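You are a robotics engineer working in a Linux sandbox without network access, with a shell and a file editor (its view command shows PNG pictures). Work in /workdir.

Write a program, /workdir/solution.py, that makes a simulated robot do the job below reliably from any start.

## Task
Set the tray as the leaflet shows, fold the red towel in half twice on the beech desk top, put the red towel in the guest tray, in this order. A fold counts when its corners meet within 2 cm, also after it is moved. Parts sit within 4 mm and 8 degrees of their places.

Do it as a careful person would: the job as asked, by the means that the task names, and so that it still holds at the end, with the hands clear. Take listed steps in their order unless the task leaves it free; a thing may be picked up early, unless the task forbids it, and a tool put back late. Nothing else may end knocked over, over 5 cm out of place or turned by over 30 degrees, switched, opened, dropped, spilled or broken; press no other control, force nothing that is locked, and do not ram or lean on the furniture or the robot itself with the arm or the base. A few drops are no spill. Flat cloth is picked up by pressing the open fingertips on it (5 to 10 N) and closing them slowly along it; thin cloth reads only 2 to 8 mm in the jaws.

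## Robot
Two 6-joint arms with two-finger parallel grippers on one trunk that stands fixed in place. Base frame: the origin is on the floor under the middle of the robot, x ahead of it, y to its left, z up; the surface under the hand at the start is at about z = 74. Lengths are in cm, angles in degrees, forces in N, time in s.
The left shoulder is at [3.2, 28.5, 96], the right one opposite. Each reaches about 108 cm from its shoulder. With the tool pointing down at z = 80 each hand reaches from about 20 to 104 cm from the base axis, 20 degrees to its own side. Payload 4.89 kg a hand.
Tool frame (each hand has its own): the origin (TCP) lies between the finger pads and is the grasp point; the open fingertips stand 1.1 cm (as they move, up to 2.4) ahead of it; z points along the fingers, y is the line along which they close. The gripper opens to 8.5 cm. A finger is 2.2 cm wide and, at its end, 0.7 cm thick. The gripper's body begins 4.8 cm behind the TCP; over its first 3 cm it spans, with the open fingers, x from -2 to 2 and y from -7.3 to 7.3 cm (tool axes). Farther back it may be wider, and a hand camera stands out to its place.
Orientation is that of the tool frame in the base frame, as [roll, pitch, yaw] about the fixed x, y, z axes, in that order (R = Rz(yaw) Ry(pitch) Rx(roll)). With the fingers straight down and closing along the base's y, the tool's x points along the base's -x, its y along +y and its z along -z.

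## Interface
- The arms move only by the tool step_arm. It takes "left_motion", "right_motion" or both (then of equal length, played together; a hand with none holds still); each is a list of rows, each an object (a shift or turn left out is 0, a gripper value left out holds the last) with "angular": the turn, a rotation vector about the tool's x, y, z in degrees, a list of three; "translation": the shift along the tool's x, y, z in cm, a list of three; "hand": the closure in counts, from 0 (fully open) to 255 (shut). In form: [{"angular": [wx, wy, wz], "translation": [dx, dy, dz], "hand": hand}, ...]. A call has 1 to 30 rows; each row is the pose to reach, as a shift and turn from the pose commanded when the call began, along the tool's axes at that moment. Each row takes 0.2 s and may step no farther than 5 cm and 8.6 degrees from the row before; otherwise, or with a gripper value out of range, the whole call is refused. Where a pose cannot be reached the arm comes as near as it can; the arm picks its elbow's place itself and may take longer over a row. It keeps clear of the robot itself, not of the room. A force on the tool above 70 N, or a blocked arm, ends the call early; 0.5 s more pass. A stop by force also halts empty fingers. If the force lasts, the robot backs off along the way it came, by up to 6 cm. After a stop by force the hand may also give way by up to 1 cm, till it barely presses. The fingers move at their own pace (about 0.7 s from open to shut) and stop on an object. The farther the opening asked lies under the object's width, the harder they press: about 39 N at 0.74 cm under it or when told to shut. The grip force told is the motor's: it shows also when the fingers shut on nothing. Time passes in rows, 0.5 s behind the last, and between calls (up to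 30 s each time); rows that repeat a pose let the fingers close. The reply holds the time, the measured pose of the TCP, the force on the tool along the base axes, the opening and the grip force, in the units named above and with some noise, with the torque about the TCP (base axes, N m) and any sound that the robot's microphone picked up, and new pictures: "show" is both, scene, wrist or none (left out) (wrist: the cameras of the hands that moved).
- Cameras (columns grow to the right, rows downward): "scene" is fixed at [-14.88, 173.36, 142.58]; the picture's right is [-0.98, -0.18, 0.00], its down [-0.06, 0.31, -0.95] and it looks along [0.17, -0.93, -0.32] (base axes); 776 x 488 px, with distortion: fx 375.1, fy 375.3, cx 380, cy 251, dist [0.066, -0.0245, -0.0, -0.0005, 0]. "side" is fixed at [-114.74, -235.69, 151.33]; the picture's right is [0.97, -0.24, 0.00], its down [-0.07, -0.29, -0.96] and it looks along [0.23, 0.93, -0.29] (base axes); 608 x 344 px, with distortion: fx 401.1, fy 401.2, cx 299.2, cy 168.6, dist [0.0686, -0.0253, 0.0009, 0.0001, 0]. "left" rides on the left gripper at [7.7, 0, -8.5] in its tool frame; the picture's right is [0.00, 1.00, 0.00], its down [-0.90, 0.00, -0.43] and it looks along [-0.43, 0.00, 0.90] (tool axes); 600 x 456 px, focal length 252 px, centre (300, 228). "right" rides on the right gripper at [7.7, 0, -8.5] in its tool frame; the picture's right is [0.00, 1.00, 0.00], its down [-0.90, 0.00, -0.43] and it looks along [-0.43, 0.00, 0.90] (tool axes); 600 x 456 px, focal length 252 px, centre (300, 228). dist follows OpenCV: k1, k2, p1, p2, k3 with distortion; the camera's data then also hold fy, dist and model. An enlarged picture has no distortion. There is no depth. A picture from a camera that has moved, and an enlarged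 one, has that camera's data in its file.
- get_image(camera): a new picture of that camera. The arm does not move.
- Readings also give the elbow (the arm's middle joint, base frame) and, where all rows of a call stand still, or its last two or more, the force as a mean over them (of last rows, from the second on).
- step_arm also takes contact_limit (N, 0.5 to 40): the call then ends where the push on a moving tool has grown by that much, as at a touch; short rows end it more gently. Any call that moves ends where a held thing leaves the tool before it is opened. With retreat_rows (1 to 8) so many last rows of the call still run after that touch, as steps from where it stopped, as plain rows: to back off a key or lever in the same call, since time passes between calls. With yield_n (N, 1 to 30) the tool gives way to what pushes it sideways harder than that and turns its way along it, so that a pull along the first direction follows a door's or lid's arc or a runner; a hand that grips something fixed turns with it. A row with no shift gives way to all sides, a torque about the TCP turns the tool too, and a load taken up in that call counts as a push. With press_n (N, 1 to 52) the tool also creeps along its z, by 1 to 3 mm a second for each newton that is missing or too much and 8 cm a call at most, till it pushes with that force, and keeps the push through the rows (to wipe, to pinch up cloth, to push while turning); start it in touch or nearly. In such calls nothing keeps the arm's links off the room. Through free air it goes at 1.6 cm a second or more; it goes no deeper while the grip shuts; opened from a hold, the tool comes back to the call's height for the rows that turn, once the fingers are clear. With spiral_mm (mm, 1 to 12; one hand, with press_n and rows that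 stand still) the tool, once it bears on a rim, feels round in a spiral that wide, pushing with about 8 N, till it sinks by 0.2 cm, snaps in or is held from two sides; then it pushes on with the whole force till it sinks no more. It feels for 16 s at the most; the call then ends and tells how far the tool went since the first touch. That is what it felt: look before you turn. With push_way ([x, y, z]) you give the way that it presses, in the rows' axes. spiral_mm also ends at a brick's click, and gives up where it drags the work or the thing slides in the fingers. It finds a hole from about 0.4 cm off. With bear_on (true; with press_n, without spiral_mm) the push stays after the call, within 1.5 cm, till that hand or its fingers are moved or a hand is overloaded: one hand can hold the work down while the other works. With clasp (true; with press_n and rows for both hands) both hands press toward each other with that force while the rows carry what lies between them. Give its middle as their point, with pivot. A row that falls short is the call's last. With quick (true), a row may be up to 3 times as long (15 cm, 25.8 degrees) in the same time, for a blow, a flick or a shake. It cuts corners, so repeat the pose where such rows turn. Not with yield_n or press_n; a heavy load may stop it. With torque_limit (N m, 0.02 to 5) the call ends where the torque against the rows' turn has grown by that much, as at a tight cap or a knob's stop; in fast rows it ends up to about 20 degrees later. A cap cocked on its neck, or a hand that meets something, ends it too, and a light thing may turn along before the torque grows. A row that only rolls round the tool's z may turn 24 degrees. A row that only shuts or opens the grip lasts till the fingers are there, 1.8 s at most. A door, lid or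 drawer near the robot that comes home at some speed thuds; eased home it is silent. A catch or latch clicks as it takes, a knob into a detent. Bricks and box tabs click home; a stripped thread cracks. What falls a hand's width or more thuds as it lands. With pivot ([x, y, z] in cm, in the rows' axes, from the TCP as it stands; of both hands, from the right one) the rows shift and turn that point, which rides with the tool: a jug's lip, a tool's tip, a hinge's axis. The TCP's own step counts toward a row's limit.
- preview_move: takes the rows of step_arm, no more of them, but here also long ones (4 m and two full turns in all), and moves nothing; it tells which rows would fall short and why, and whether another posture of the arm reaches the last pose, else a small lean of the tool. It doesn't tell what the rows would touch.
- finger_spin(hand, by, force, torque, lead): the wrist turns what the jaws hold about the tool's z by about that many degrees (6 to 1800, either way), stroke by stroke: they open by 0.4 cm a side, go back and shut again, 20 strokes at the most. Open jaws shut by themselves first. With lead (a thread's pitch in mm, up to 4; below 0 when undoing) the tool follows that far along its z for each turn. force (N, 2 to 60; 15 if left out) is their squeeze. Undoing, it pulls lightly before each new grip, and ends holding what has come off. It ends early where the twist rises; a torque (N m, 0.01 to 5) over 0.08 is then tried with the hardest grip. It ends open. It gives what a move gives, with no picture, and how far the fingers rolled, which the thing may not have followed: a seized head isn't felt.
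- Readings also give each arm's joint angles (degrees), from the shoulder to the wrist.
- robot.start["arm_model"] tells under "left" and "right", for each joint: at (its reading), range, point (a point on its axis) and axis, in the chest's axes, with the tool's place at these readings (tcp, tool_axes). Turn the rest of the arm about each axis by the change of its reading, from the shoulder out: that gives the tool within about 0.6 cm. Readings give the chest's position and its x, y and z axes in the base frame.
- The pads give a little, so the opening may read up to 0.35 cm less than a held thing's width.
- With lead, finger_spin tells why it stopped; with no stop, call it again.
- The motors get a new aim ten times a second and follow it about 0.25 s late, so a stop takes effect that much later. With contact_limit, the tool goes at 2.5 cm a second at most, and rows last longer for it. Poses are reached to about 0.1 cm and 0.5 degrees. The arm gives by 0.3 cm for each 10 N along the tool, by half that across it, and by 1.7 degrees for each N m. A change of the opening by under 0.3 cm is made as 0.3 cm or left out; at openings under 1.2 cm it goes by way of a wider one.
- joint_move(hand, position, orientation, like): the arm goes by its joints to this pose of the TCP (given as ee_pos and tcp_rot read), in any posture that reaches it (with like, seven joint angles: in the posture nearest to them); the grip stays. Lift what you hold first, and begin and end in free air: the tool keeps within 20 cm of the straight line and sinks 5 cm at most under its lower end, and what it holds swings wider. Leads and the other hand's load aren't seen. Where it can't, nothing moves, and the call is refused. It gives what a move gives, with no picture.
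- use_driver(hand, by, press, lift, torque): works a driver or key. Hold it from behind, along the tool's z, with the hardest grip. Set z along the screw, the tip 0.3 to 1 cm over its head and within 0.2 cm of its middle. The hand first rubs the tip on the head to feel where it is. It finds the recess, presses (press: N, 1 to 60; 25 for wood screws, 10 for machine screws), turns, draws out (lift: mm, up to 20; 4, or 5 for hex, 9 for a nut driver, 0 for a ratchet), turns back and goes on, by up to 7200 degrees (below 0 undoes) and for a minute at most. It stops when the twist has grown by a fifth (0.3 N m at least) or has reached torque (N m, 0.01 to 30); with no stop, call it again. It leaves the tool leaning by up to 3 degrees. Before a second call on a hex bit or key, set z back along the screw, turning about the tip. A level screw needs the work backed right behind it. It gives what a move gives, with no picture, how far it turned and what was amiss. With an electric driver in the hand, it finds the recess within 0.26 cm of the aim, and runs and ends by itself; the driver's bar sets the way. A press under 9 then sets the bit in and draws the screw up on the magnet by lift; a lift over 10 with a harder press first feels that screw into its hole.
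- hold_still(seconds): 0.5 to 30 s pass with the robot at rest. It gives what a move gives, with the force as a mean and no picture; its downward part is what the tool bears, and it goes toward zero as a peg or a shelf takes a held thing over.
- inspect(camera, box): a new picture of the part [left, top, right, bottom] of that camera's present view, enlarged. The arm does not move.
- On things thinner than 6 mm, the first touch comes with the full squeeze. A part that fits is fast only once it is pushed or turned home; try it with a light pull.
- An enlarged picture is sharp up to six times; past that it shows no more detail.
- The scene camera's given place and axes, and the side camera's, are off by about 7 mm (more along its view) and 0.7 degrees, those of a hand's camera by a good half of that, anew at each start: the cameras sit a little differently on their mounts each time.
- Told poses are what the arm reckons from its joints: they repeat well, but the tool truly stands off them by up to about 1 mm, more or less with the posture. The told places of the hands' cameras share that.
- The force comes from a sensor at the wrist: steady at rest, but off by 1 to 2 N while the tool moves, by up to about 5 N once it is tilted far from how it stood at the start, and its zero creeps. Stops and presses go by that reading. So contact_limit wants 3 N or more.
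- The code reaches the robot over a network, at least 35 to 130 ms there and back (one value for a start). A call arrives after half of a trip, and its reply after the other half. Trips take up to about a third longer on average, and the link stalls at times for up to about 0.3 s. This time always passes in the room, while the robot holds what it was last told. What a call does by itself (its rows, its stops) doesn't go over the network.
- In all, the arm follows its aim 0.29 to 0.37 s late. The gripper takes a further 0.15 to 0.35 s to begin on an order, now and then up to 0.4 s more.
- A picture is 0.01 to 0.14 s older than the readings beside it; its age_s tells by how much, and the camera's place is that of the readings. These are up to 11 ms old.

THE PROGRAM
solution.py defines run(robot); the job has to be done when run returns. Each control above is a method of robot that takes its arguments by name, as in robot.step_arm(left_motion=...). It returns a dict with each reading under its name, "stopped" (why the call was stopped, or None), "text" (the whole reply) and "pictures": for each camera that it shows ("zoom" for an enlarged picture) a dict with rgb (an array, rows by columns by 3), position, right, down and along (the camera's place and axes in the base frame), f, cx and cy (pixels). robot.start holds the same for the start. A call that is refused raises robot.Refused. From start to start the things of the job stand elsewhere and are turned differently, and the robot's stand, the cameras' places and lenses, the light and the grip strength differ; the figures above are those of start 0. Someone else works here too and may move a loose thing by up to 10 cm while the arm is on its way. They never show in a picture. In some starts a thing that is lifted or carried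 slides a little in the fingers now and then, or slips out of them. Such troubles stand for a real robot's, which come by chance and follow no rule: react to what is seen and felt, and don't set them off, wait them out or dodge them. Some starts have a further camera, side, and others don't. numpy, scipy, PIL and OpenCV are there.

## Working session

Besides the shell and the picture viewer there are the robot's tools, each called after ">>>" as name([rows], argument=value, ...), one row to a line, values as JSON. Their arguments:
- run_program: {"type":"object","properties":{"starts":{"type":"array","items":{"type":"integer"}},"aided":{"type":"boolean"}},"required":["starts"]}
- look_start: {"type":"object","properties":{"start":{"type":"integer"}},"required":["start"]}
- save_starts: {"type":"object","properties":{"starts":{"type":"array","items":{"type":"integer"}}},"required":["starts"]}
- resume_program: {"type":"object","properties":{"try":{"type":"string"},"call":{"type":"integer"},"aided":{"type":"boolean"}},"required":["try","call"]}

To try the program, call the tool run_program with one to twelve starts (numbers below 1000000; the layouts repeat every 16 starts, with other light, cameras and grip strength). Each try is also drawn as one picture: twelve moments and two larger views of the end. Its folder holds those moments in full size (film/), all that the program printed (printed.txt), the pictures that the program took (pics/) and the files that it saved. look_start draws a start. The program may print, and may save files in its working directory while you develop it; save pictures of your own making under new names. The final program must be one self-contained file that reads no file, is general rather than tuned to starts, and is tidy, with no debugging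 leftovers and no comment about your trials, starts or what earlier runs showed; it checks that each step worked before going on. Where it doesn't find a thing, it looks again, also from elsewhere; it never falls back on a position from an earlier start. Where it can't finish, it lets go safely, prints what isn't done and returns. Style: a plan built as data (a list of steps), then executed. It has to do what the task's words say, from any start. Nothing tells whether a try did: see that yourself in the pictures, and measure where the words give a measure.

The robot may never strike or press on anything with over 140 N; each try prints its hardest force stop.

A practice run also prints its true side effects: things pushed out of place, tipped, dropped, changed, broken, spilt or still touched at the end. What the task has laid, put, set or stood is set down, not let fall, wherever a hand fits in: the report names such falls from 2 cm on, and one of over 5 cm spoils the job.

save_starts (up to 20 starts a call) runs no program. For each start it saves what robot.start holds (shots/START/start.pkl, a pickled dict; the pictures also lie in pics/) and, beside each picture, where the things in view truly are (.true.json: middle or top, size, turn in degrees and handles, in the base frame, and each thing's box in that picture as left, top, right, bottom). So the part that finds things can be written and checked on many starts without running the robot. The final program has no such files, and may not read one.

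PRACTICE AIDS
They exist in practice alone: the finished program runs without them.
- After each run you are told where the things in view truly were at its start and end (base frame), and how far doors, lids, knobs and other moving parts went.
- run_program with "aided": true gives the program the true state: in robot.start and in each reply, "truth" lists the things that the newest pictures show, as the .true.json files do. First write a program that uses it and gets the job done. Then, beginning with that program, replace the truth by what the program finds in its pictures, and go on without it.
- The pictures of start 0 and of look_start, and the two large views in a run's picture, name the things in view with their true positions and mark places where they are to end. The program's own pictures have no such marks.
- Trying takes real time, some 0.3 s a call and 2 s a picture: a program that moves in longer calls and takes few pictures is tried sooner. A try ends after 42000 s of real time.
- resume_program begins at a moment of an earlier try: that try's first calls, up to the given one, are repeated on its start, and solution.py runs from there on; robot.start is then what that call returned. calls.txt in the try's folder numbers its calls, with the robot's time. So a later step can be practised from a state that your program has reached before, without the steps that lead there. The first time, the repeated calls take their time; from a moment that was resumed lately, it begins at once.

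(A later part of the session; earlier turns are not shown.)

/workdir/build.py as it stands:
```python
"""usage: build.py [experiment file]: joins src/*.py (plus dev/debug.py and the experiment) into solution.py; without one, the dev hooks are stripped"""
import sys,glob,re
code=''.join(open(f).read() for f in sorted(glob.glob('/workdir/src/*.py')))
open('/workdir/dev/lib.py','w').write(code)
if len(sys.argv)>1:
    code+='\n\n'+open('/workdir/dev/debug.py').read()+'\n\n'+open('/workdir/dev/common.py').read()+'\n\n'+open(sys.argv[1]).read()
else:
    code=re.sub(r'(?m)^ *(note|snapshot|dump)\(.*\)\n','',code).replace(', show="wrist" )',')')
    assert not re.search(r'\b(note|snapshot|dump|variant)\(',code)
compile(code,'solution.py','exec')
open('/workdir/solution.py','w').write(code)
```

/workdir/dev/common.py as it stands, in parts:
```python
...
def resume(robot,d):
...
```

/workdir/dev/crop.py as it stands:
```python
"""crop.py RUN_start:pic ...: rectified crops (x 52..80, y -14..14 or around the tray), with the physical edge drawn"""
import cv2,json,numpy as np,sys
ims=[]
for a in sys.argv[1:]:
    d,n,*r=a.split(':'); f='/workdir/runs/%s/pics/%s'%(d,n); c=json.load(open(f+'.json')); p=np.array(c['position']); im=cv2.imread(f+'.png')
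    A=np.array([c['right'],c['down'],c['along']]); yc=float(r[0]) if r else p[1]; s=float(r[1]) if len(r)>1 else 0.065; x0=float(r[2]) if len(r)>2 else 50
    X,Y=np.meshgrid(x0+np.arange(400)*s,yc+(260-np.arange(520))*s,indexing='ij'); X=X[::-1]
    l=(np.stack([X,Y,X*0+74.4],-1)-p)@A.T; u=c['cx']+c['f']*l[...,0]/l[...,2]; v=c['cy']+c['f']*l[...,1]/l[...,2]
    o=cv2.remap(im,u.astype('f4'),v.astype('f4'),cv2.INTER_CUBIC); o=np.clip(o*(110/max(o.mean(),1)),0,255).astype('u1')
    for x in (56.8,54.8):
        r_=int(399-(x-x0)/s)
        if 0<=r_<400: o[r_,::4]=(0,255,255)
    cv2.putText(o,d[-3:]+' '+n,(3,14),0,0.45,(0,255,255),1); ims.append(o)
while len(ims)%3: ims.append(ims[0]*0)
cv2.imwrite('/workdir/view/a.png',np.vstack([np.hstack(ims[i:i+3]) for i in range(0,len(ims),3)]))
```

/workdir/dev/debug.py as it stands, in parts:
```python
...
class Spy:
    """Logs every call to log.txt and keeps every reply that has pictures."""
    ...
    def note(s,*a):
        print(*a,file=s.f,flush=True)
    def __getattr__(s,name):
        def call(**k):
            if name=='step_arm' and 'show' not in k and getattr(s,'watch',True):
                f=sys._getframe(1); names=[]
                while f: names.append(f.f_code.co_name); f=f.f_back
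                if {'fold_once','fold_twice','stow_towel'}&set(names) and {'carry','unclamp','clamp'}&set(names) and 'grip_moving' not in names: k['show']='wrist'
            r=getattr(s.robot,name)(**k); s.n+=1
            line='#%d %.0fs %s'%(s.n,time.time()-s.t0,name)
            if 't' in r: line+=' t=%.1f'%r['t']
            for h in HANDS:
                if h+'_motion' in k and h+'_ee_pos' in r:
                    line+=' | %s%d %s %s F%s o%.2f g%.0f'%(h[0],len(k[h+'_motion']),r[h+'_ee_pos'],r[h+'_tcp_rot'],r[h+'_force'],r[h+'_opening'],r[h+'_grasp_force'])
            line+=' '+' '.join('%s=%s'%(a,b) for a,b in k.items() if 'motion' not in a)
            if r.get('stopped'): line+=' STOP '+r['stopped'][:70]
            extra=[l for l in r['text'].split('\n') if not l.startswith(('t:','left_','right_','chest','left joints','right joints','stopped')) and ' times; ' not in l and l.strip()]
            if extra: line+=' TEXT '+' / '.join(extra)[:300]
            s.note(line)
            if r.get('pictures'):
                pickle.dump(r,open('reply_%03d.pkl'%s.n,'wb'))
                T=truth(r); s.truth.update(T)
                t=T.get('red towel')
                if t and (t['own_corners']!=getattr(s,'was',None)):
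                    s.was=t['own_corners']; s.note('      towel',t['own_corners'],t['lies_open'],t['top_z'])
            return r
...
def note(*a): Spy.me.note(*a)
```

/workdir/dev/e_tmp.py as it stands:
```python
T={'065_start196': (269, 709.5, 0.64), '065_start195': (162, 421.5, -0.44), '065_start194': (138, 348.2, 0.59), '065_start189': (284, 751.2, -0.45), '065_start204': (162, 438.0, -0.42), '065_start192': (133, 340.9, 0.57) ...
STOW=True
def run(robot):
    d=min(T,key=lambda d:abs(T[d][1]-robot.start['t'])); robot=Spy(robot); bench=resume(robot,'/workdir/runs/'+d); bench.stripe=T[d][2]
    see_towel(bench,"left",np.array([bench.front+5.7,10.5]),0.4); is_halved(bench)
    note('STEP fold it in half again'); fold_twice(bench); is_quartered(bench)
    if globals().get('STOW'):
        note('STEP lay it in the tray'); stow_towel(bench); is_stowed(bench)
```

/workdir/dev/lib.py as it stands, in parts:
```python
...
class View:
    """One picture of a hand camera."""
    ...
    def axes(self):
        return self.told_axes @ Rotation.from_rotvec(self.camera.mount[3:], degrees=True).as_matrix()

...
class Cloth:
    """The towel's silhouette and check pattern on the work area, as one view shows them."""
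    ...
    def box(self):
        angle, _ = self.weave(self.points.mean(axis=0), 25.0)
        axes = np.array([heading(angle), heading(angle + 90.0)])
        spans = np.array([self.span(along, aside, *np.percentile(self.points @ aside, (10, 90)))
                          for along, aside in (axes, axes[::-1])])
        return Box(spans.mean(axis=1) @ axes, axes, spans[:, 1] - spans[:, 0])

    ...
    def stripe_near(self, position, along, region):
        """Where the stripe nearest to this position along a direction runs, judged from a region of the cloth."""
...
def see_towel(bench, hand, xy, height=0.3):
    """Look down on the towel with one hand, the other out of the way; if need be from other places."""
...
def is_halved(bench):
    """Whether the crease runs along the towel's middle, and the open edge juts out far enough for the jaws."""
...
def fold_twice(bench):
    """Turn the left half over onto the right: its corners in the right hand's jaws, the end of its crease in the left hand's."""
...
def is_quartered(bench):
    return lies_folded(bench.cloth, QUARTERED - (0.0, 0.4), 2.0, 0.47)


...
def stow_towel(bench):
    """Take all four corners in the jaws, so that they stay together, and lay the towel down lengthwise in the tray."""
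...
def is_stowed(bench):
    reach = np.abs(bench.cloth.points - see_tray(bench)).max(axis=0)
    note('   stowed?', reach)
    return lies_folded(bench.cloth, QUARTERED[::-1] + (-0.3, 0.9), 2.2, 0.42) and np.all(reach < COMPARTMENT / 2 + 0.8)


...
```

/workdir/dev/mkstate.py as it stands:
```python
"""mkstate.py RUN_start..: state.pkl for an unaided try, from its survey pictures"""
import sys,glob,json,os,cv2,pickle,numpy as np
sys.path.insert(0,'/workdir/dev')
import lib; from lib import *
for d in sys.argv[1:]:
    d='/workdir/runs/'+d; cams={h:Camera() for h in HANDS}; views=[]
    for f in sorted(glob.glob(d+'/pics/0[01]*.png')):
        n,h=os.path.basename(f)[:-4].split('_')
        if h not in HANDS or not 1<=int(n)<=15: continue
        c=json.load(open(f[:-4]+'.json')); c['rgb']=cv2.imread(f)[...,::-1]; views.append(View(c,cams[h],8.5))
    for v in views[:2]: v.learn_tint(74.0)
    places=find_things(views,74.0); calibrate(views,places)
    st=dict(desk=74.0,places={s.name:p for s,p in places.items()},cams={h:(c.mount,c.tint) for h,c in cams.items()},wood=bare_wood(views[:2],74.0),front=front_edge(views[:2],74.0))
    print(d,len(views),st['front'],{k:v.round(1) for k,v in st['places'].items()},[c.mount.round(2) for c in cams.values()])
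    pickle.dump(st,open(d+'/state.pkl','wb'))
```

View /workdir/view/a.png

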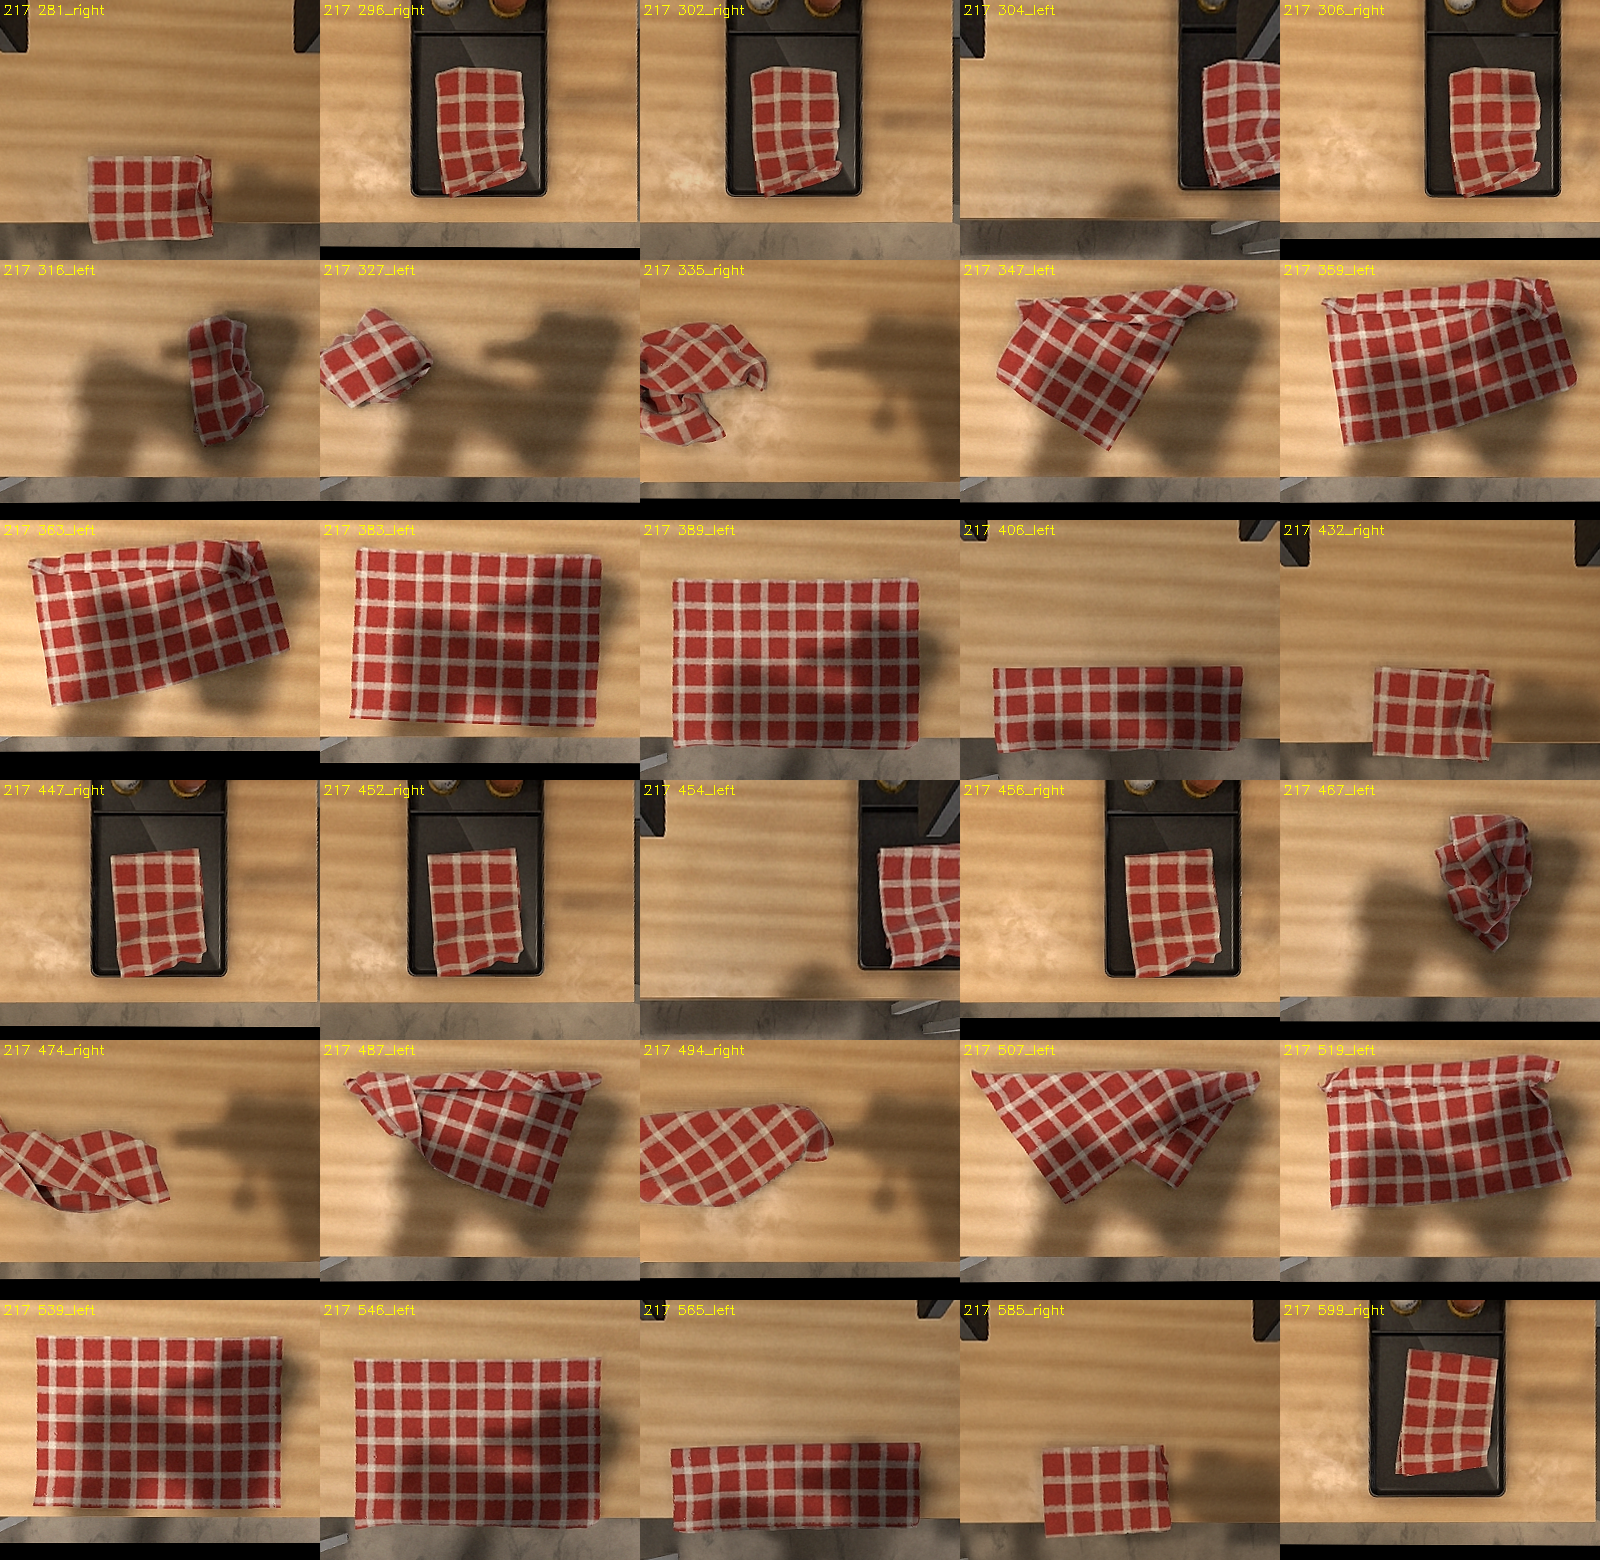

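```bash
cd /workdir && grep -E "^#(9|10|11|12|13|28|29|30|33|34|35|36|49|50|51|52|53) " runs/080_start213/log.txt | sed -E 's/\[[^]]*\] \[[^]]*\] F/F/g' | cut -c1-150; python - <<'E'
import re,glob
# closings in older aided runs: duration, opening, force
for f in sorted(glob.glob('/workdir/runs/06[35]_*/log.txt')):
    L=open(f).read().split('\n'); out=[]; T=[]
    for i,l in enumerate(L):
        m=re.match(r'#\d+ \S+ step_arm t=(\S+)',l)
        if m: T.append((float(m.group(1)),re.findall(r' o(\S+) g(\d+)',l)))
        if 'clamped' in l: out.append('%.1f:%s'%(T[-1][0]-T[-2][0],'/'.join(g for o,g in T[-1][1])))
    print(f.split('/')[-2],' '.join(out))
E
for d in runs/081_*; do python - $d <<'E'
import sys
T=[float(l.split()[1]) for l in open(sys.argv[1]+'/calls.txt')]
D=[b-a for a,b in zip(T,T[1:])]
print(sys.argv[1][-3:],' '.join('%.1f'%d for d in D[-58:]))
E
done
```

```text
#9 43s step_arm t=631.8 | l7 F[-2.8, -3.2, 2.6] o0.80 g0 | r7 F[-1.7, 2.4, 1.3] o0.80 g0 show=wrist
#10 51s step_arm t=633.5 | l2 F[-2.8, -2.8, 2.6] o0.21 g11 | r2 F[-1.5, 2.2, 1.4] o0.21 g20 show=wrist
#11 64s step_arm t=635.9 | l8 F[-1.8, -1.6, 1.6] o0.21 g11 | r8 F[-1.2, 1.0, 0.0] o0.21 g20 show=wrist
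#12 83s step_arm t=639.1 | l12 F[-1.4, -0.7, 1.2] o0.21 g11 | r12 F[0.0, 0.4, -0.8] o0.21 g19 show=wrist
#13 107s step_arm t=643.3 | l17 F[-1.9, -0.2, 1.4] o0.21 g11 | r17 F[-0.4, 0.1, -0.5] o0.21 g20 show=wrist
#28 215s step_arm t=680.0 | r7 F[-0.9, 1.5, 1.7] o1.01 g0 show=wrist
#29 242s step_arm t=686.0 | r2 F[-0.8, 1.4, 2.1] o0.32 g6 show=wrist
#30 256s step_arm t=688.9 | l11 F[-0.4, -0.1, 1.0] o3.99 g0 show=wrist
#33 291s step_arm t=695.6 | l7 F[-1.1, -1.3, 7.9] o1.29 g7 press_n=7.0
#34 303s step_arm t=697.8 | l2 F[-2.0, -1.1, 8.1] o1.08 g18 press_n=7.0
#35 320s step_arm t=701.3 | l14 F[-1.6, 0.9, 0.1] o1.05 g18 | r14 F[0.5, 1.6, 2.6] o0.28 g5 
#36 338s step_arm t=704.9 | l14 F[-5.8, -0.8, -0.5] o1.05 g18 | r14 F[4.3, 3.0, 3.1] o0.32 g6 
#49 406s step_arm t=734.7 | r7 F[-0.2, 1.1, 3.8] o1.29 g0 show=wrist
#50 430s step_arm t=740.7 | r2 F[-0.2, 1.2, 3.8] o0.56 g4 show=wrist
#51 448s step_arm t=744.8 | r17 F[-0.1, 1.4, 0.6] o0.53 g3 show=wrist
#52 466s step_arm t=749.0 | r17 F[-1.3, 1.3, -1.5] o0.53 g4 show=wrist
#53 488s step_arm t=753.4 | r18 F[-1.1, 0.7, -0.7] o0.53 g3 show=wrist
063_start172 6.0:42/5 2.2:42/42 1.8:42 6.0:14
063_start173 1.5:37/37 1.5:37/36 1.5:37 1.7:37
063_start174 6.0:32/3 6.0:11/31 1.6:32 1.7:32
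063_start175 1.7:25/26 5.9:26/4 1.5:26 5.9:5
063_start176 1.5:45/45 1.7:44/45 1.7:44 1.7:45
063_start177 1.5:30/31 1.7:30/31 1.6:31 1.7:30
063_start178 1.8:25/25 1.6:25/25 1.6:25 1.6:25
063_start179 1.7:36/36 1.7:36/36 1.5:36 1.7:36 1.7:36/35 1.7:36/36 1.7:35 1.9:36
063_start180 1.8:24/24 1.6:24/24 1.6:24 1.5:24
063_start181 5.9:42/6 1.9:42/42 1.8:42/42 1.7:42/42 2.1:42 5.8:8
063_start182 1.5:28/28 1.7:27/28 2.0:28/27 2.0:28/28 1.8:27 1.6:28
063_start183 1.5:40/41 1.5:41/41 1.5:41 1.5:40
065_start189 1.6:37/36 1.6:37/37 1.8:37 2.4:37
065_start191 1.5:39/39 2.1:39/39 1.7:39 1.5:38
065_start192 1.7:44/45 1.5:44/45 1.5:45 1.7:45
065_start193 1.8:25/25 1.6:26/26 1.6:26 1.6:26
065_start194 1.7:40/40 6.1:40/13 1.5:40 1.8:40
065_start195 1.5:30/30 5.9:4/30 1.8:30 1.5:29
065_start196 2.2:21/20 6.0:20/6 2.0:20/20 2.1:20/20 1.9:20/20 1.5:20 5.9:4
065_start199 2.3:24/22 1.5:24/24 1.5:24 1.4:24
065_start200 1.9:25/25 1.6:25/25 1.6:25/24 1.5:25/25 1.7:25/25 1.8:25 1.5:25
065_start201 1.9:27/27 1.5:27/27 1.5:27/27 1.7:27 1.5:27
065_start202 1.7:44/44 1.7:43/44 1.5:44 1.7:44
065_start204 5.9:34/5 2.2:34/34 1.7:34 5.9:13
217 2.2 3.1 1.6 1.5 1.6 1.7 2.7 4.2 1.2 2.5 2.9 1.3 1.7 2.1 5.9 2.3 3.1 4.1 2.0 2.4 2.3 3.6 1.9 2.8 3.5 5.0 1.3 2.5 1.7 1.3 2.8 2.1 5.9 2.9 1.5 3.0 5.9 3.4 3.5 1.7 1.9 1.9 2.9 3.9 5.2 1.2 2.3 1.1 1.3 2.7 2.1 1.9 4.0 4.1 4.3 1.9 2.9 2.9
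218 3.5 2.1 3.1 1.6 1.7 1.6 2.7 4.1 1.3 2.5 2.9 1.2 1.3 2.1 1.7 2.2 3.1 4.1 2.1 2.3 2.3 3.5 1.9 2.9 4.3 5.8 1.3 2.5 1.6 1.3 2.9 2.1 1.4 2.9 1.5 2.1 2.1 3.5 3.4 1.7 1.9 1.9 2.8 3.9 5.2 1.3 2.2 1.1 1.3 2.7 2.0 1.5 4.1 4.0 4.3 1.9 2.8 2.8
219 2.4 3.6 2.2 3.3 1.6 2.0 1.8 2.7 4.4 1.3 2.6 3.0 1.4 1.1 2.2 1.6 2.3 3.2 4.2 2.2 3.6 2.0 3.0 3.5 5.1 1.4 2.5 1.9 1.3 3.0 2.2 1.5 3.0 1.8 1.6 2.1 2.3 3.5 3.6 1.8 2.0 1.9 3.0 4.0 5.2 1.4 2.4 1.8 1.4 2.7 2.2 1.6 3.9 4.0 4.4 2.0 2.9 3.1
220 2.3 3.5 2.2 3.1 1.6 1.4 2.4 1.7 2.8 4.2 1.3 2.5 2.8 1.3 1.1 2.0 1.5 2.3 3.1 4.1 2.0 3.6 1.8 2.9 3.5 4.9 1.3 2.5 1.6 1.3 2.9 2.0 5.9 2.8 1.5 2.1 2.1 3.4 3.6 1.7 1.8 1.9 2.9 3.8 5.2 1.2 2.3 1.1 1.2 2.7 2.0 1.5 4.1 3.9 4.2 1.9 2.9 2.8
221 2.9 1.6 1.4 2.1 1.7 2.7 4.1 1.3 2.5 2.9 1.2 1.7 2.1 5.9 2.3 3.1 4.0 2.3 2.4 2.3 3.6 1.8 2.9 3.5 5.0 1.2 2.5 1.7 1.3 2.9 2.0 1.5 2.9 1.5 1.5 2.1 5.9 3.5 3.4 1.7 1.9 1.9 2.9 3.8 5.2 1.3 2.3 1.7 1.2 2.7 2.1 5.9 3.9 3.7 4.2 1.9 2.9 2.9
222 4.2 1.3 2.5 2.9 1.3 1.7 2.1 1.5 2.3 3.1 4.1 2.1 2.4 2.3 3.6 1.9 2.9 3.5 5.0 1.3 2.5 1.7 1.3 2.9 2.1 5.9 2.9 1.5 1.5 2.1 2.1 2.1 1.4 1.9 1.6 2.1 5.9 3.5 4.2 1.7 1.8 1.9 3.0 3.9 5.0 1.3 2.4 1.1 1.3 2.7 2.1 1.9 4.1 3.9 4.1 1.9 2.9 3.1
223 1.5 2.2 3.5 2.3 3.2 1.6 2.2 1.7 3.0 4.2 1.4 2.5 3.0 1.3 1.8 2.1 1.8 2.4 3.1 4.2 2.1 3.7 2.0 2.9 3.6 5.0 1.3 2.6 1.1 1.4 3.0 2.1 1.6 2.9 1.6 1.6 2.2 5.9 3.6 3.6 1.7 2.0 1.9 3.0 4.0 5.2 1.4 2.3 1.2 1.3 2.8 2.1 6.0 6.7 4.4 1.9 3.0 3.0
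224 1.5 2.3 3.5 2.2 3.1 1.6 2.1 1.7 2.7 4.3 1.3 2.5 2.8 1.3 1.8 2.1 1.7 2.2 3.1 4.1 2.1 3.6 1.9 2.9 3.5 5.0 1.2 2.5 1.1 1.3 2.9 2.1 1.5 2.9 1.6 2.1 1.6 3.6 3.4 1.8 1.9 1.9 2.9 3.9 5.2 1.3 2.3 1.7 1.3 2.7 2.1 5.9 4.2 3.9 4.3 1.9 2.8 2.9
225 2.9 1.4 1.8 2.1 1.5 2.4 3.1 4.2 2.1 3.6 2.0 2.9 3.5 5.1 1.3 2.5 1.8 1.3 3.0 2.1 1.4 2.9 1.6 2.1 6.0 2.1 1.3 2.0 1.6 2.1 6.0 2.1 1.3 2.0 1.6 2.9 2.1 3.6 3.5 1.8 1.9 2.0 2.9 3.9 5.3 1.3 2.4 1.1 1.3 2.8 2.1 1.7 4.5 4.1 4.4 1.9 2.9 3.0
226 2.9 1.3 1.7 2.1 5.9 2.3 3.1 4.2 2.2 3.6 1.9 2.9 3.5 5.0 1.3 2.5 1.1 1.3 2.9 2.1 1.5 2.9 1.5 2.1 6.0 2.0 1.3 1.9 1.6 2.1 2.1 2.1 1.3 1.9 1.5 2.2 5.9 3.5 3.5 1.7 1.9 1.9 2.9 3.9 5.2 1.3 2.3 1.1 1.3 2.7 2.1 1.5 3.9 4.1 4.3 1.9 2.9 2.9
227 1.5 2.3 3.6 2.2 3.2 1.6 1.9 1.7 2.8 4.2 1.3 2.5 3.0 1.3 1.1 2.2 1.7 2.3 3.2 4.1 2.1 3.8 2.0 2.9 3.5 5.0 1.3 2.6 1.1 1.3 3.0 2.1 1.6 2.9 1.5 2.3 5.9 3.5 3.5 1.8 1.9 1.9 3.0 3.9 5.2 1.4 2.3 1.8 1.3 2.7 2.2 1.5 4.1 4.0 4.3 1.9 3.0 2.9
228 2.2 3.5 2.2 3.1 1.6 1.8 1.7 2.7 4.1 1.3 2.4 3.0 1.2 1.7 2.7 5.8 2.3 3.1 4.0 2.1 3.6 1.8 2.9 3.4 5.0 1.2 2.5 1.8 1.2 2.9 2.0 1.5 2.9 1.5 1.4 2.1 5.9 3.4 3.5 1.7 1.8 1.9 2.9 3.8 5.2 1.2 2.3 1.1 1.2 2.7 2.0 5.9 4.1 3.9 4.8 1.9 2.8 2.9
```

```bash
cd /workdir; sed -i 's/if h not in HANDS or not 1<=int(n)<=15: continue/if h not in HANDS or not 1<=int(n)<=16: continue/' dev/mkstate.py; python build.py dev/e_all.py; python dev/mkstate.py 081_start222 081_start228 081_start221 081_start217; cat > dev/prep2.py <<'E'
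"""prep2.py 'python code': harness that resumes just before the look after fold 1 of unaided tries"""
import sys,subprocess
T={'081_start222':(195,'211_left'),'081_start228':(215,'236_left')}
T={d:(float(open('/workdir/runs/%s/calls.txt'%d).read().split('\n')[n-1].split()[1]),p) for d,(n,p) in T.items()}
open('/workdir/dev/e_tmp.py','w').write('import json\nT=%r\n'%T+sys.argv[1]+'''
def run(robot):
    d=min(T,key=lambda d:abs(T[d][0]-robot.start['t'])); robot=Spy(robot); bench=resume(robot,'/workdir/runs/'+d)
    f='/workdir/runs/%s/pics/%s'%(d,T[d][1]); c=json.load(open(f+'.json')); c['rgb']=cv2.imread(f+'.png')[...,::-1]
    cloth=Cloth(bench,View(c,bench.cameras['left'],8.5),0.2); middle=cloth.box.centre@cloth.box.axes[0]
    bench.stripe=cloth.stripe_near(middle,cloth.box.axes[0],cloth.mask)-middle
    see_towel(bench,"left",np.array([bench.front+6.1,10.5]),0.4); is_halved(bench)
    note('STEP fold it in half again'); fold_twice(bench); is_quartered(bench)
    note('STEP lay it in the tray'); stow_towel(bench); is_stowed(bench)
''')
subprocess.run(['python','/workdir/build.py','/workdir/dev/e_tmp.py'])
E
cat > dev/show.sh <<'E'
#!/bin/bash
for d in $(ls -d /workdir/runs/0* | tail -${1:-1}); do echo "== $d"; grep -v inspect $d/log.txt | sed -E 's/^(#[0-9]+) [0-9]+s step_arm /\1 /; s/ \[[^]]*\] F/ F/g; s/ show=wrist//; s/, /,/g; s/TRUTH \S+ .* all/all/' | cut -c1-170; done
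E
chmod +x dev/show.sh; python - <<'E'
s=open('dev/debug.py').read()
s=s.replace("{'carry','unclamp','clamp'}&set(names) and 'grip_moving' not in names","({'carry','unclamp','clamp'}&set(names) and 'grip_moving' not in names or 'fold_twice' in names and {'move','grip','grip_moving'}&set(names) and not {'clamp'}&set(names))")
open('dev/debug.py','w').write(s)
E
python dev/prep2.py ''
```

```text
/workdir/runs/081_start222 7 56.75 {'clay cup': array([64.4, -3. , 74. ]), 'clay lid': array([ 80.2, -14.7,  74. ]), 'tea strainer': array([ 69.7, -14.8,  74. ]), 'sugar pot': array([ 91.8, -22.8,  74. ]), 'large ring': array([ 92.1, -45. ,  74.5]), 'small ring': array([ 92.1, -35.5,  74.5])} [array([ 0.24,  0.02,  0.22,  0.25, -0.3 , -0.08]), array([ 0.17,  0.18, -0.75, -0.26, -0.03,  0.11])]
/workdir/runs/081_start228 7 56.75 {'clay cup': array([ 89.8, -16.6,  74. ]), 'clay lid': array([64.5, -9.8, 74. ]), 'tea strainer': array([ 76.2, -21.8,  74. ]), 'sugar pot': array([ 78.3, -13.2,  74. ]), 'large ring': array([ 92.1, -45.1,  74.5]), 'small ring': array([ 92.1, -35.6,  74.5])} [array([ 0.21, -0.27, -0.46, -0.1 , -0.27, -0.28]), array([-0.66,  0.12, -0.63, -0.02, -0.04, -0.11])]
/workdir/runs/081_start221 7 56.75 {'clay cup': array([84.1, -1.4, 74. ]), 'clay lid': array([ 72.5, -18.5,  74. ]), 'tea strainer': array([72.6,  2.5, 74. ]), 'sugar pot': array([ 83.2, -11.6,  74. ]), 'small ring': array([ 92.1, -30.6,  74.5]), 'large ring': array([ 92.1, -40.1,  74.5])} [array([ 0.08, -0.01, -0.22,  0.12,  0.15, -0.08]), array([ 0.23, -0.13,  0.49,  0.11,  0.08,  0.17])]
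/workdir/runs/081_start217 7 56.75 {'clay cup': array([ 91.5, -14.3,  74. ]), 'clay lid': array([77.9, -4.7, 74. ]), 'tea strainer': array([ 82.5, -15.2,  74. ]), 'sugar pot': array([ 77.1, -24.2,  74. ]), 'large ring': array([ 91.9, -45.1,  74.5]), 'small ring': array([ 91.9, -35.6,  74.5])} [array([-0.28, -0.18, -0.34, -0.25,  0.24,  0.02]), array([ 0.16,  0.51,  0.5 , -0.03, -0.2 , -0.03])]
```

>>> resume_program(try="081_start228", call=215, aided=true)

```text
start 228: the program ran to its end; ended at 655 s after 37 calls; force stops 0; side effects: none; picture: runs/082_start228/film.png
truly, at the start (base frame, cm): clay cup middle [89.7, -16.5, 77.6], turned 9.0 degrees; tea strainer middle [76.1, -21.8, 76.4], turned -131.0 degrees; clay lid middle [64.5, -9.8, 75.5], turned 168.0 degrees; sugar pot middle [78.2, -13.1, 76.8], turned -149.0 degrees; red towel middle [78.2, 17.1, 75.7], its own corners [[71.7, 15.3, 74.1], [76.5, 7.4, 74.1], [88.9, 26.3, 74.1], [73.6, 33.4, 74.1]], 36% lying open; beech desk top top [87.8, -6.0, 74.0], turned -90.0 degrees; guest tray top [74.0, -40.5, 74.5], turned -90.0 degrees; guest tray middle [79.6, -40.5, 75.0], turned -90.0 degrees
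truly, at the end (base frame, cm): clay cup middle [92.1, -45.1, 78.1], turned 15.0 degrees; tea strainer middle [92.1, -45.1, 80.1], turned -130.0 degrees; clay lid middle [92.1, -45.1, 83.4], turned 168.0 degrees; sugar pot middle [92.0, -35.7, 77.3], turned -144.0 degrees; red towel middle [73.9, -40.2, 74.9], its own corners [[63.8, -34.3, 75.0], [64.0, -34.2, 74.6], [64.2, -34.8, 75.8], [63.9, -35.0, 75.7]], 26% lying open; beech desk top top [87.8, -6.0, 74.0], turned -90.0 degrees; guest tray top [74.0, -40.6, 74.5], turned -90.0 degrees; guest tray middle [79.6, -40.6, 75.0], turned -90.0 degrees
```

```bash
cd /workdir; dev/show.sh 1
```

```text
== /workdir/runs/082_start228
#1 t=559.0 | l14 [62.84,10.49,111.99] F[-0.1,-0.2,0.0] o8.53 g0 | r14 [61.93,-42.03,101.89] F[0.4,-0.2,-0.1] o8.48 g0
      towel [[54.9,-9.1,73.4],[55.2,-9.0,73.1],[54.9,30.5,73.1],[55.1,30.1,73.4]] 0.5 75.3
   all 39.60
   folded? share 0.493 [61.4 10.8] [13.3 39.5] 0.3 [13.3 13.5 39.5 39.5] even 0.63
   half left top 13.45 jut 2.25
   half right top 13.75 jut 2.17
STEP fold it in half again
   corners [array([54.55,30.5 ]),array([54.63,-8.75])]
#3 t=564.1 | r21 [52.16,26.29,74.66] F[1.0,-0.2,0.4] o6.19 g0
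#4 t=565.3 | r3 [55.75,26.31,74.66] F[0.6,-0.2,0.6] o6.19 g0
#5 t=567.8 | r9 [55.18,26.35,77.66] F[1.4,-0.1,0.2] o6.19 g0
      towel [[54.9,-9.1,73.4],[55.2,-9.0,73.1],[54.5,30.4,74.0],[54.8,30.1,74.2]] 0.5 75.3
#6 t=569.5 | r2 [54.92,26.31,77.23] F[1.1,-0.2,0.7] o5.49 g0 
#7 t=570.7 | r3 [55.57,26.28,77.22] F[0.6,0.0,0.4] o5.49 g0
      towel [[54.9,-9.1,73.4],[55.2,-9.0,73.1],[54.6,30.4,73.9],[54.9,30.1,74.1]] 0.5 75.3
#8 t=573.6 | r11 [54.64,26.29,75.12] F[1.0,-0.3,0.9] o0.96 g0 
#9 t=575.7 | r7 [54.56,28.9,75.12] F[1.3,-0.5,0.0] o0.96 g0
      towel [[54.9,-9.1,73.4],[55.2,-9.0,73.1],[54.7,30.5,74.6],[54.9,30.3,74.7]] 0.5 75.3
#10 t=581.5 | r2 [54.57,28.89,75.1] F[1.7,-0.4,1.9] o0.29 g13
      towel [[54.9,-9.1,73.4],[55.2,-9.0,73.1],[54.8,30.5,74.9],[54.9,30.3,74.9]] 0.5 75.3
   clamped [0.29]
#11 t=584.4 | l11 [66.6,29.4,77.16] F[-0.1,0.1,0.1] o4.03 g0
      towel [[54.9,-9.1,73.4],[55.2,-9.0,73.1],[54.8,30.5,74.9],[54.9,30.3,75.0]] 0.5 75.3
   touch left [66.6 29.2] changed 0.01
#12 t=586.0 | l4 [66.56,29.32,76.34] F[-2.0,-0.7,6.3] o4.08 g1 press_n=7.0
#13 t=588.0 | l7 [66.64,28.01,76.54] F[-0.4,1.8,6.2] o1.20 g0 press_n=7.0
      towel [[54.9,-8.8,73.4],[55.3,-8.7,73.1],[54.8,30.5,74.9],[54.9,30.3,74.9]] 0.49 75.6
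#14 t=593.9 | l2 [66.63,27.94,76.55] F[-0.5,0.4,7.0] o0.39 g6 press_n=7.0
      towel [[55.0,-8.5,73.4],[55.3,-8.4,73.1],[54.8,30.5,74.9],[54.9,30.3,74.9]] 0.49 75.8
   scooped 0.39
#15 t=597.4 | l14 [66.98,11.34,87.83] F[-3.2,0.3,-0.2] o0.39 g6 | r14 [54.92,10.89,88.34] F[4.8,0.2,-0.1] o0.29 g13
      towel [[55.0,-8.6,73.4],[55.4,-8.5,73.1],[55.9,11.0,89.7],[55.7,10.9,89.2]] 0.31 89.7
#16 t=600.9 | l14 [67.38,-5.12,77.82] F[-7.0,-2.0,0.3] o0.44 g7 | r14 [55.53,-6.86,76.82] F[7.6,1.9,1.5] o0.31 g14
      towel [[55.0,-8.8,73.5],[55.3,-8.7,73.1],[55.9,-8.6,76.5],[55.8,-8.0,76.4]] 0.25 77.1
#17 t=602.6 | l5 [67.61,-6.43,78.13] F[-0.2,0.1,-0.2] o2.96 g0
      towel [[54.9,-8.8,73.5],[55.2,-8.6,73.2],[55.8,-8.7,76.4],[55.7,-8.0,76.3]] 0.25 76.6
#18 t=604.4 | l6 [67.59,-8.03,84.09] F[0.3,0.1,-0.9] o2.99 g0
#19 t=606.3 | r6 [56.53,-6.86,78.11] F[0.7,-0.2,-0.2] o3.48 g0
      towel [[54.9,-8.8,73.4],[55.2,-8.6,73.1],[55.7,-8.9,76.9],[55.7,-8.1,76.8]] 0.25 77.2
#20 t=609.2 | r11 [50.62,-6.91,89.08] F[0.8,-0.1,-0.2] o3.48 g0
      towel [[55.0,-8.8,73.3],[55.3,-8.6,73.0],[55.2,-9.1,75.2],[55.3,-8.8,75.0]] 0.25 76.5
#21 t=613.1 | l16 [62.02,41.94,102.11] F[0.3,-0.3,0.2] o8.53 g0 | r16 [61.62,-0.75,111.93] F[0.4,-0.4,-0.3] o8.53 g0
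   all 2.26
   folded? share 0.239 [61.4  1. ] [13.3 19. ] 0.9 [13.8 13.  18.8 19.3] even 0.62
STEP lay it in the tray
   tray [ 74.25 -40.  ] guess [ 74.  -40.4] score 0.80
#23 t=618.3 | r22 [51.7,-6.45,74.63] F[1.6,0.0,0.7] o6.24 g0
#24 t=619.6 | r3 [55.25,-5.18,74.62] F[1.5,-0.3,0.5] o6.24 g0
#25 t=621.9 | r8 [55.11,-5.26,77.55] F[1.9,-0.2,0.2] o6.24 g0
      towel [[54.8,-8.9,74.8],[54.9,-8.7,74.3],[55.3,-9.1,75.4],[55.4,-8.9,75.2]] 0.25 76.5
#26 t=623.5 | r2 [54.89,-5.29,77.26] F[1.6,0.0,0.4] o5.51 g0 
#27 t=624.8 | r3 [55.26,-5.21,77.25] F[1.1,0.0,0.4] o5.51 g0
      towel [[54.8,-8.9,74.9],[55.0,-8.7,74.4],[55.3,-9.1,75.4],[55.4,-9.0,75.3]] 0.25 76.5
#28 t=627.5 | r10 [54.39,-5.46,75.21] F[1.9,0.0,0.5] o1.33 g0 
#29 t=629.5 | r7 [54.33,-8.06,75.25] F[1.5,0.3,0.3] o1.33 g0
      towel [[54.8,-8.9,74.7],[55.0,-8.7,74.5],[55.2,-9.1,75.1],[55.3,-9.1,74.9]] 0.25 76.5
#30 t=635.4 | r2 [54.34,-8.05,75.27] F[2.0,0.4,1.4] o0.47 g8
      towel [[54.9,-8.9,75.0],[55.1,-8.6,74.8],[55.2,-9.1,75.1],[55.3,-9.1,75.0]] 0.25 76.5
   clamped [0.47]
#31 t=639.5 | r17 [66.44,-11.9,101.15] F[0.1,-0.1,-0.3] o0.47 g7
      towel [[66.9,-12.7,101.2],[66.9,-12.8,101.0],[67.3,-13.0,101.2],[67.3,-13.1,101.1]] 0.09 101.2
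#32 t=643.4 | r16 [85.23,-44.27,101.55] F[-2.3,0.1,0.2] o0.47 g7
      towel [[84.6,-45.0,101.8],[84.6,-44.9,101.5],[84.5,-45.6,101.8],[84.4,-45.6,101.7]] 0.09 101.8
#33 t=647.6 | r18 [65.75,-34.2,77.56] F[-1.3,-0.9,1.3] o0.47 g8
      towel [[65.0,-34.9,77.7],[65.1,-34.9,77.5],[64.8,-35.4,77.9],[64.8,-35.5,77.7]] 0.25 77.9
#34 t=649.5 | r6 [66.95,-35.04,78.55] F[-2.4,0.0,0.9] o3.48 g0 
#35 t=652.4 | r11 [65.83,-29.05,89.58] F[-2.1,-0.5,0.9] o3.48 g0
      towel [[63.8,-34.3,75.0],[64.0,-34.2,74.6],[64.2,-34.8,75.8],[63.9,-35.0,75.7]] 0.26 76.8
#36 t=655.2 | l11 [62.05,41.92,102.1] F[0.2,0.0,-0.2] o8.53 g0 | r11 [74.27,-39.89,112.0] F[0.2,-0.4,-0.4] o8.48 g0
   all 1.36
   tray [ 74.25 -40.75] guess [ 74.2 -40. ] score 0.87
   stowed? [10.5  8.5]
   folded? share 0.270 [ 74.2 -40.6] [20.  14.1] 4.3 [20.1 19.7 14.2 15. ] even 0.56
```

```bash
cd /workdir && ls runs/081_start228/film | tr '\n' ' '; python dev/crop.py 081_start228:282_right:-6:0.03:51 081_start228:297_right:-37:0.03:60 081_start228:260_left:26:0.03:51 081_start222:267_right:-6:0.03:51 081_start222:282_right:-37:0.03:60 081_start222:238_left:-5:0.03:51
```

```text
00_0s.png 01_27s.png 02_57s.png 03_95s.png 04_120s.png 05_152s.png 06_199s.png 07_252s.png 08_318s.png 09_437s.png 10_541s.png 11_652s.png 
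```

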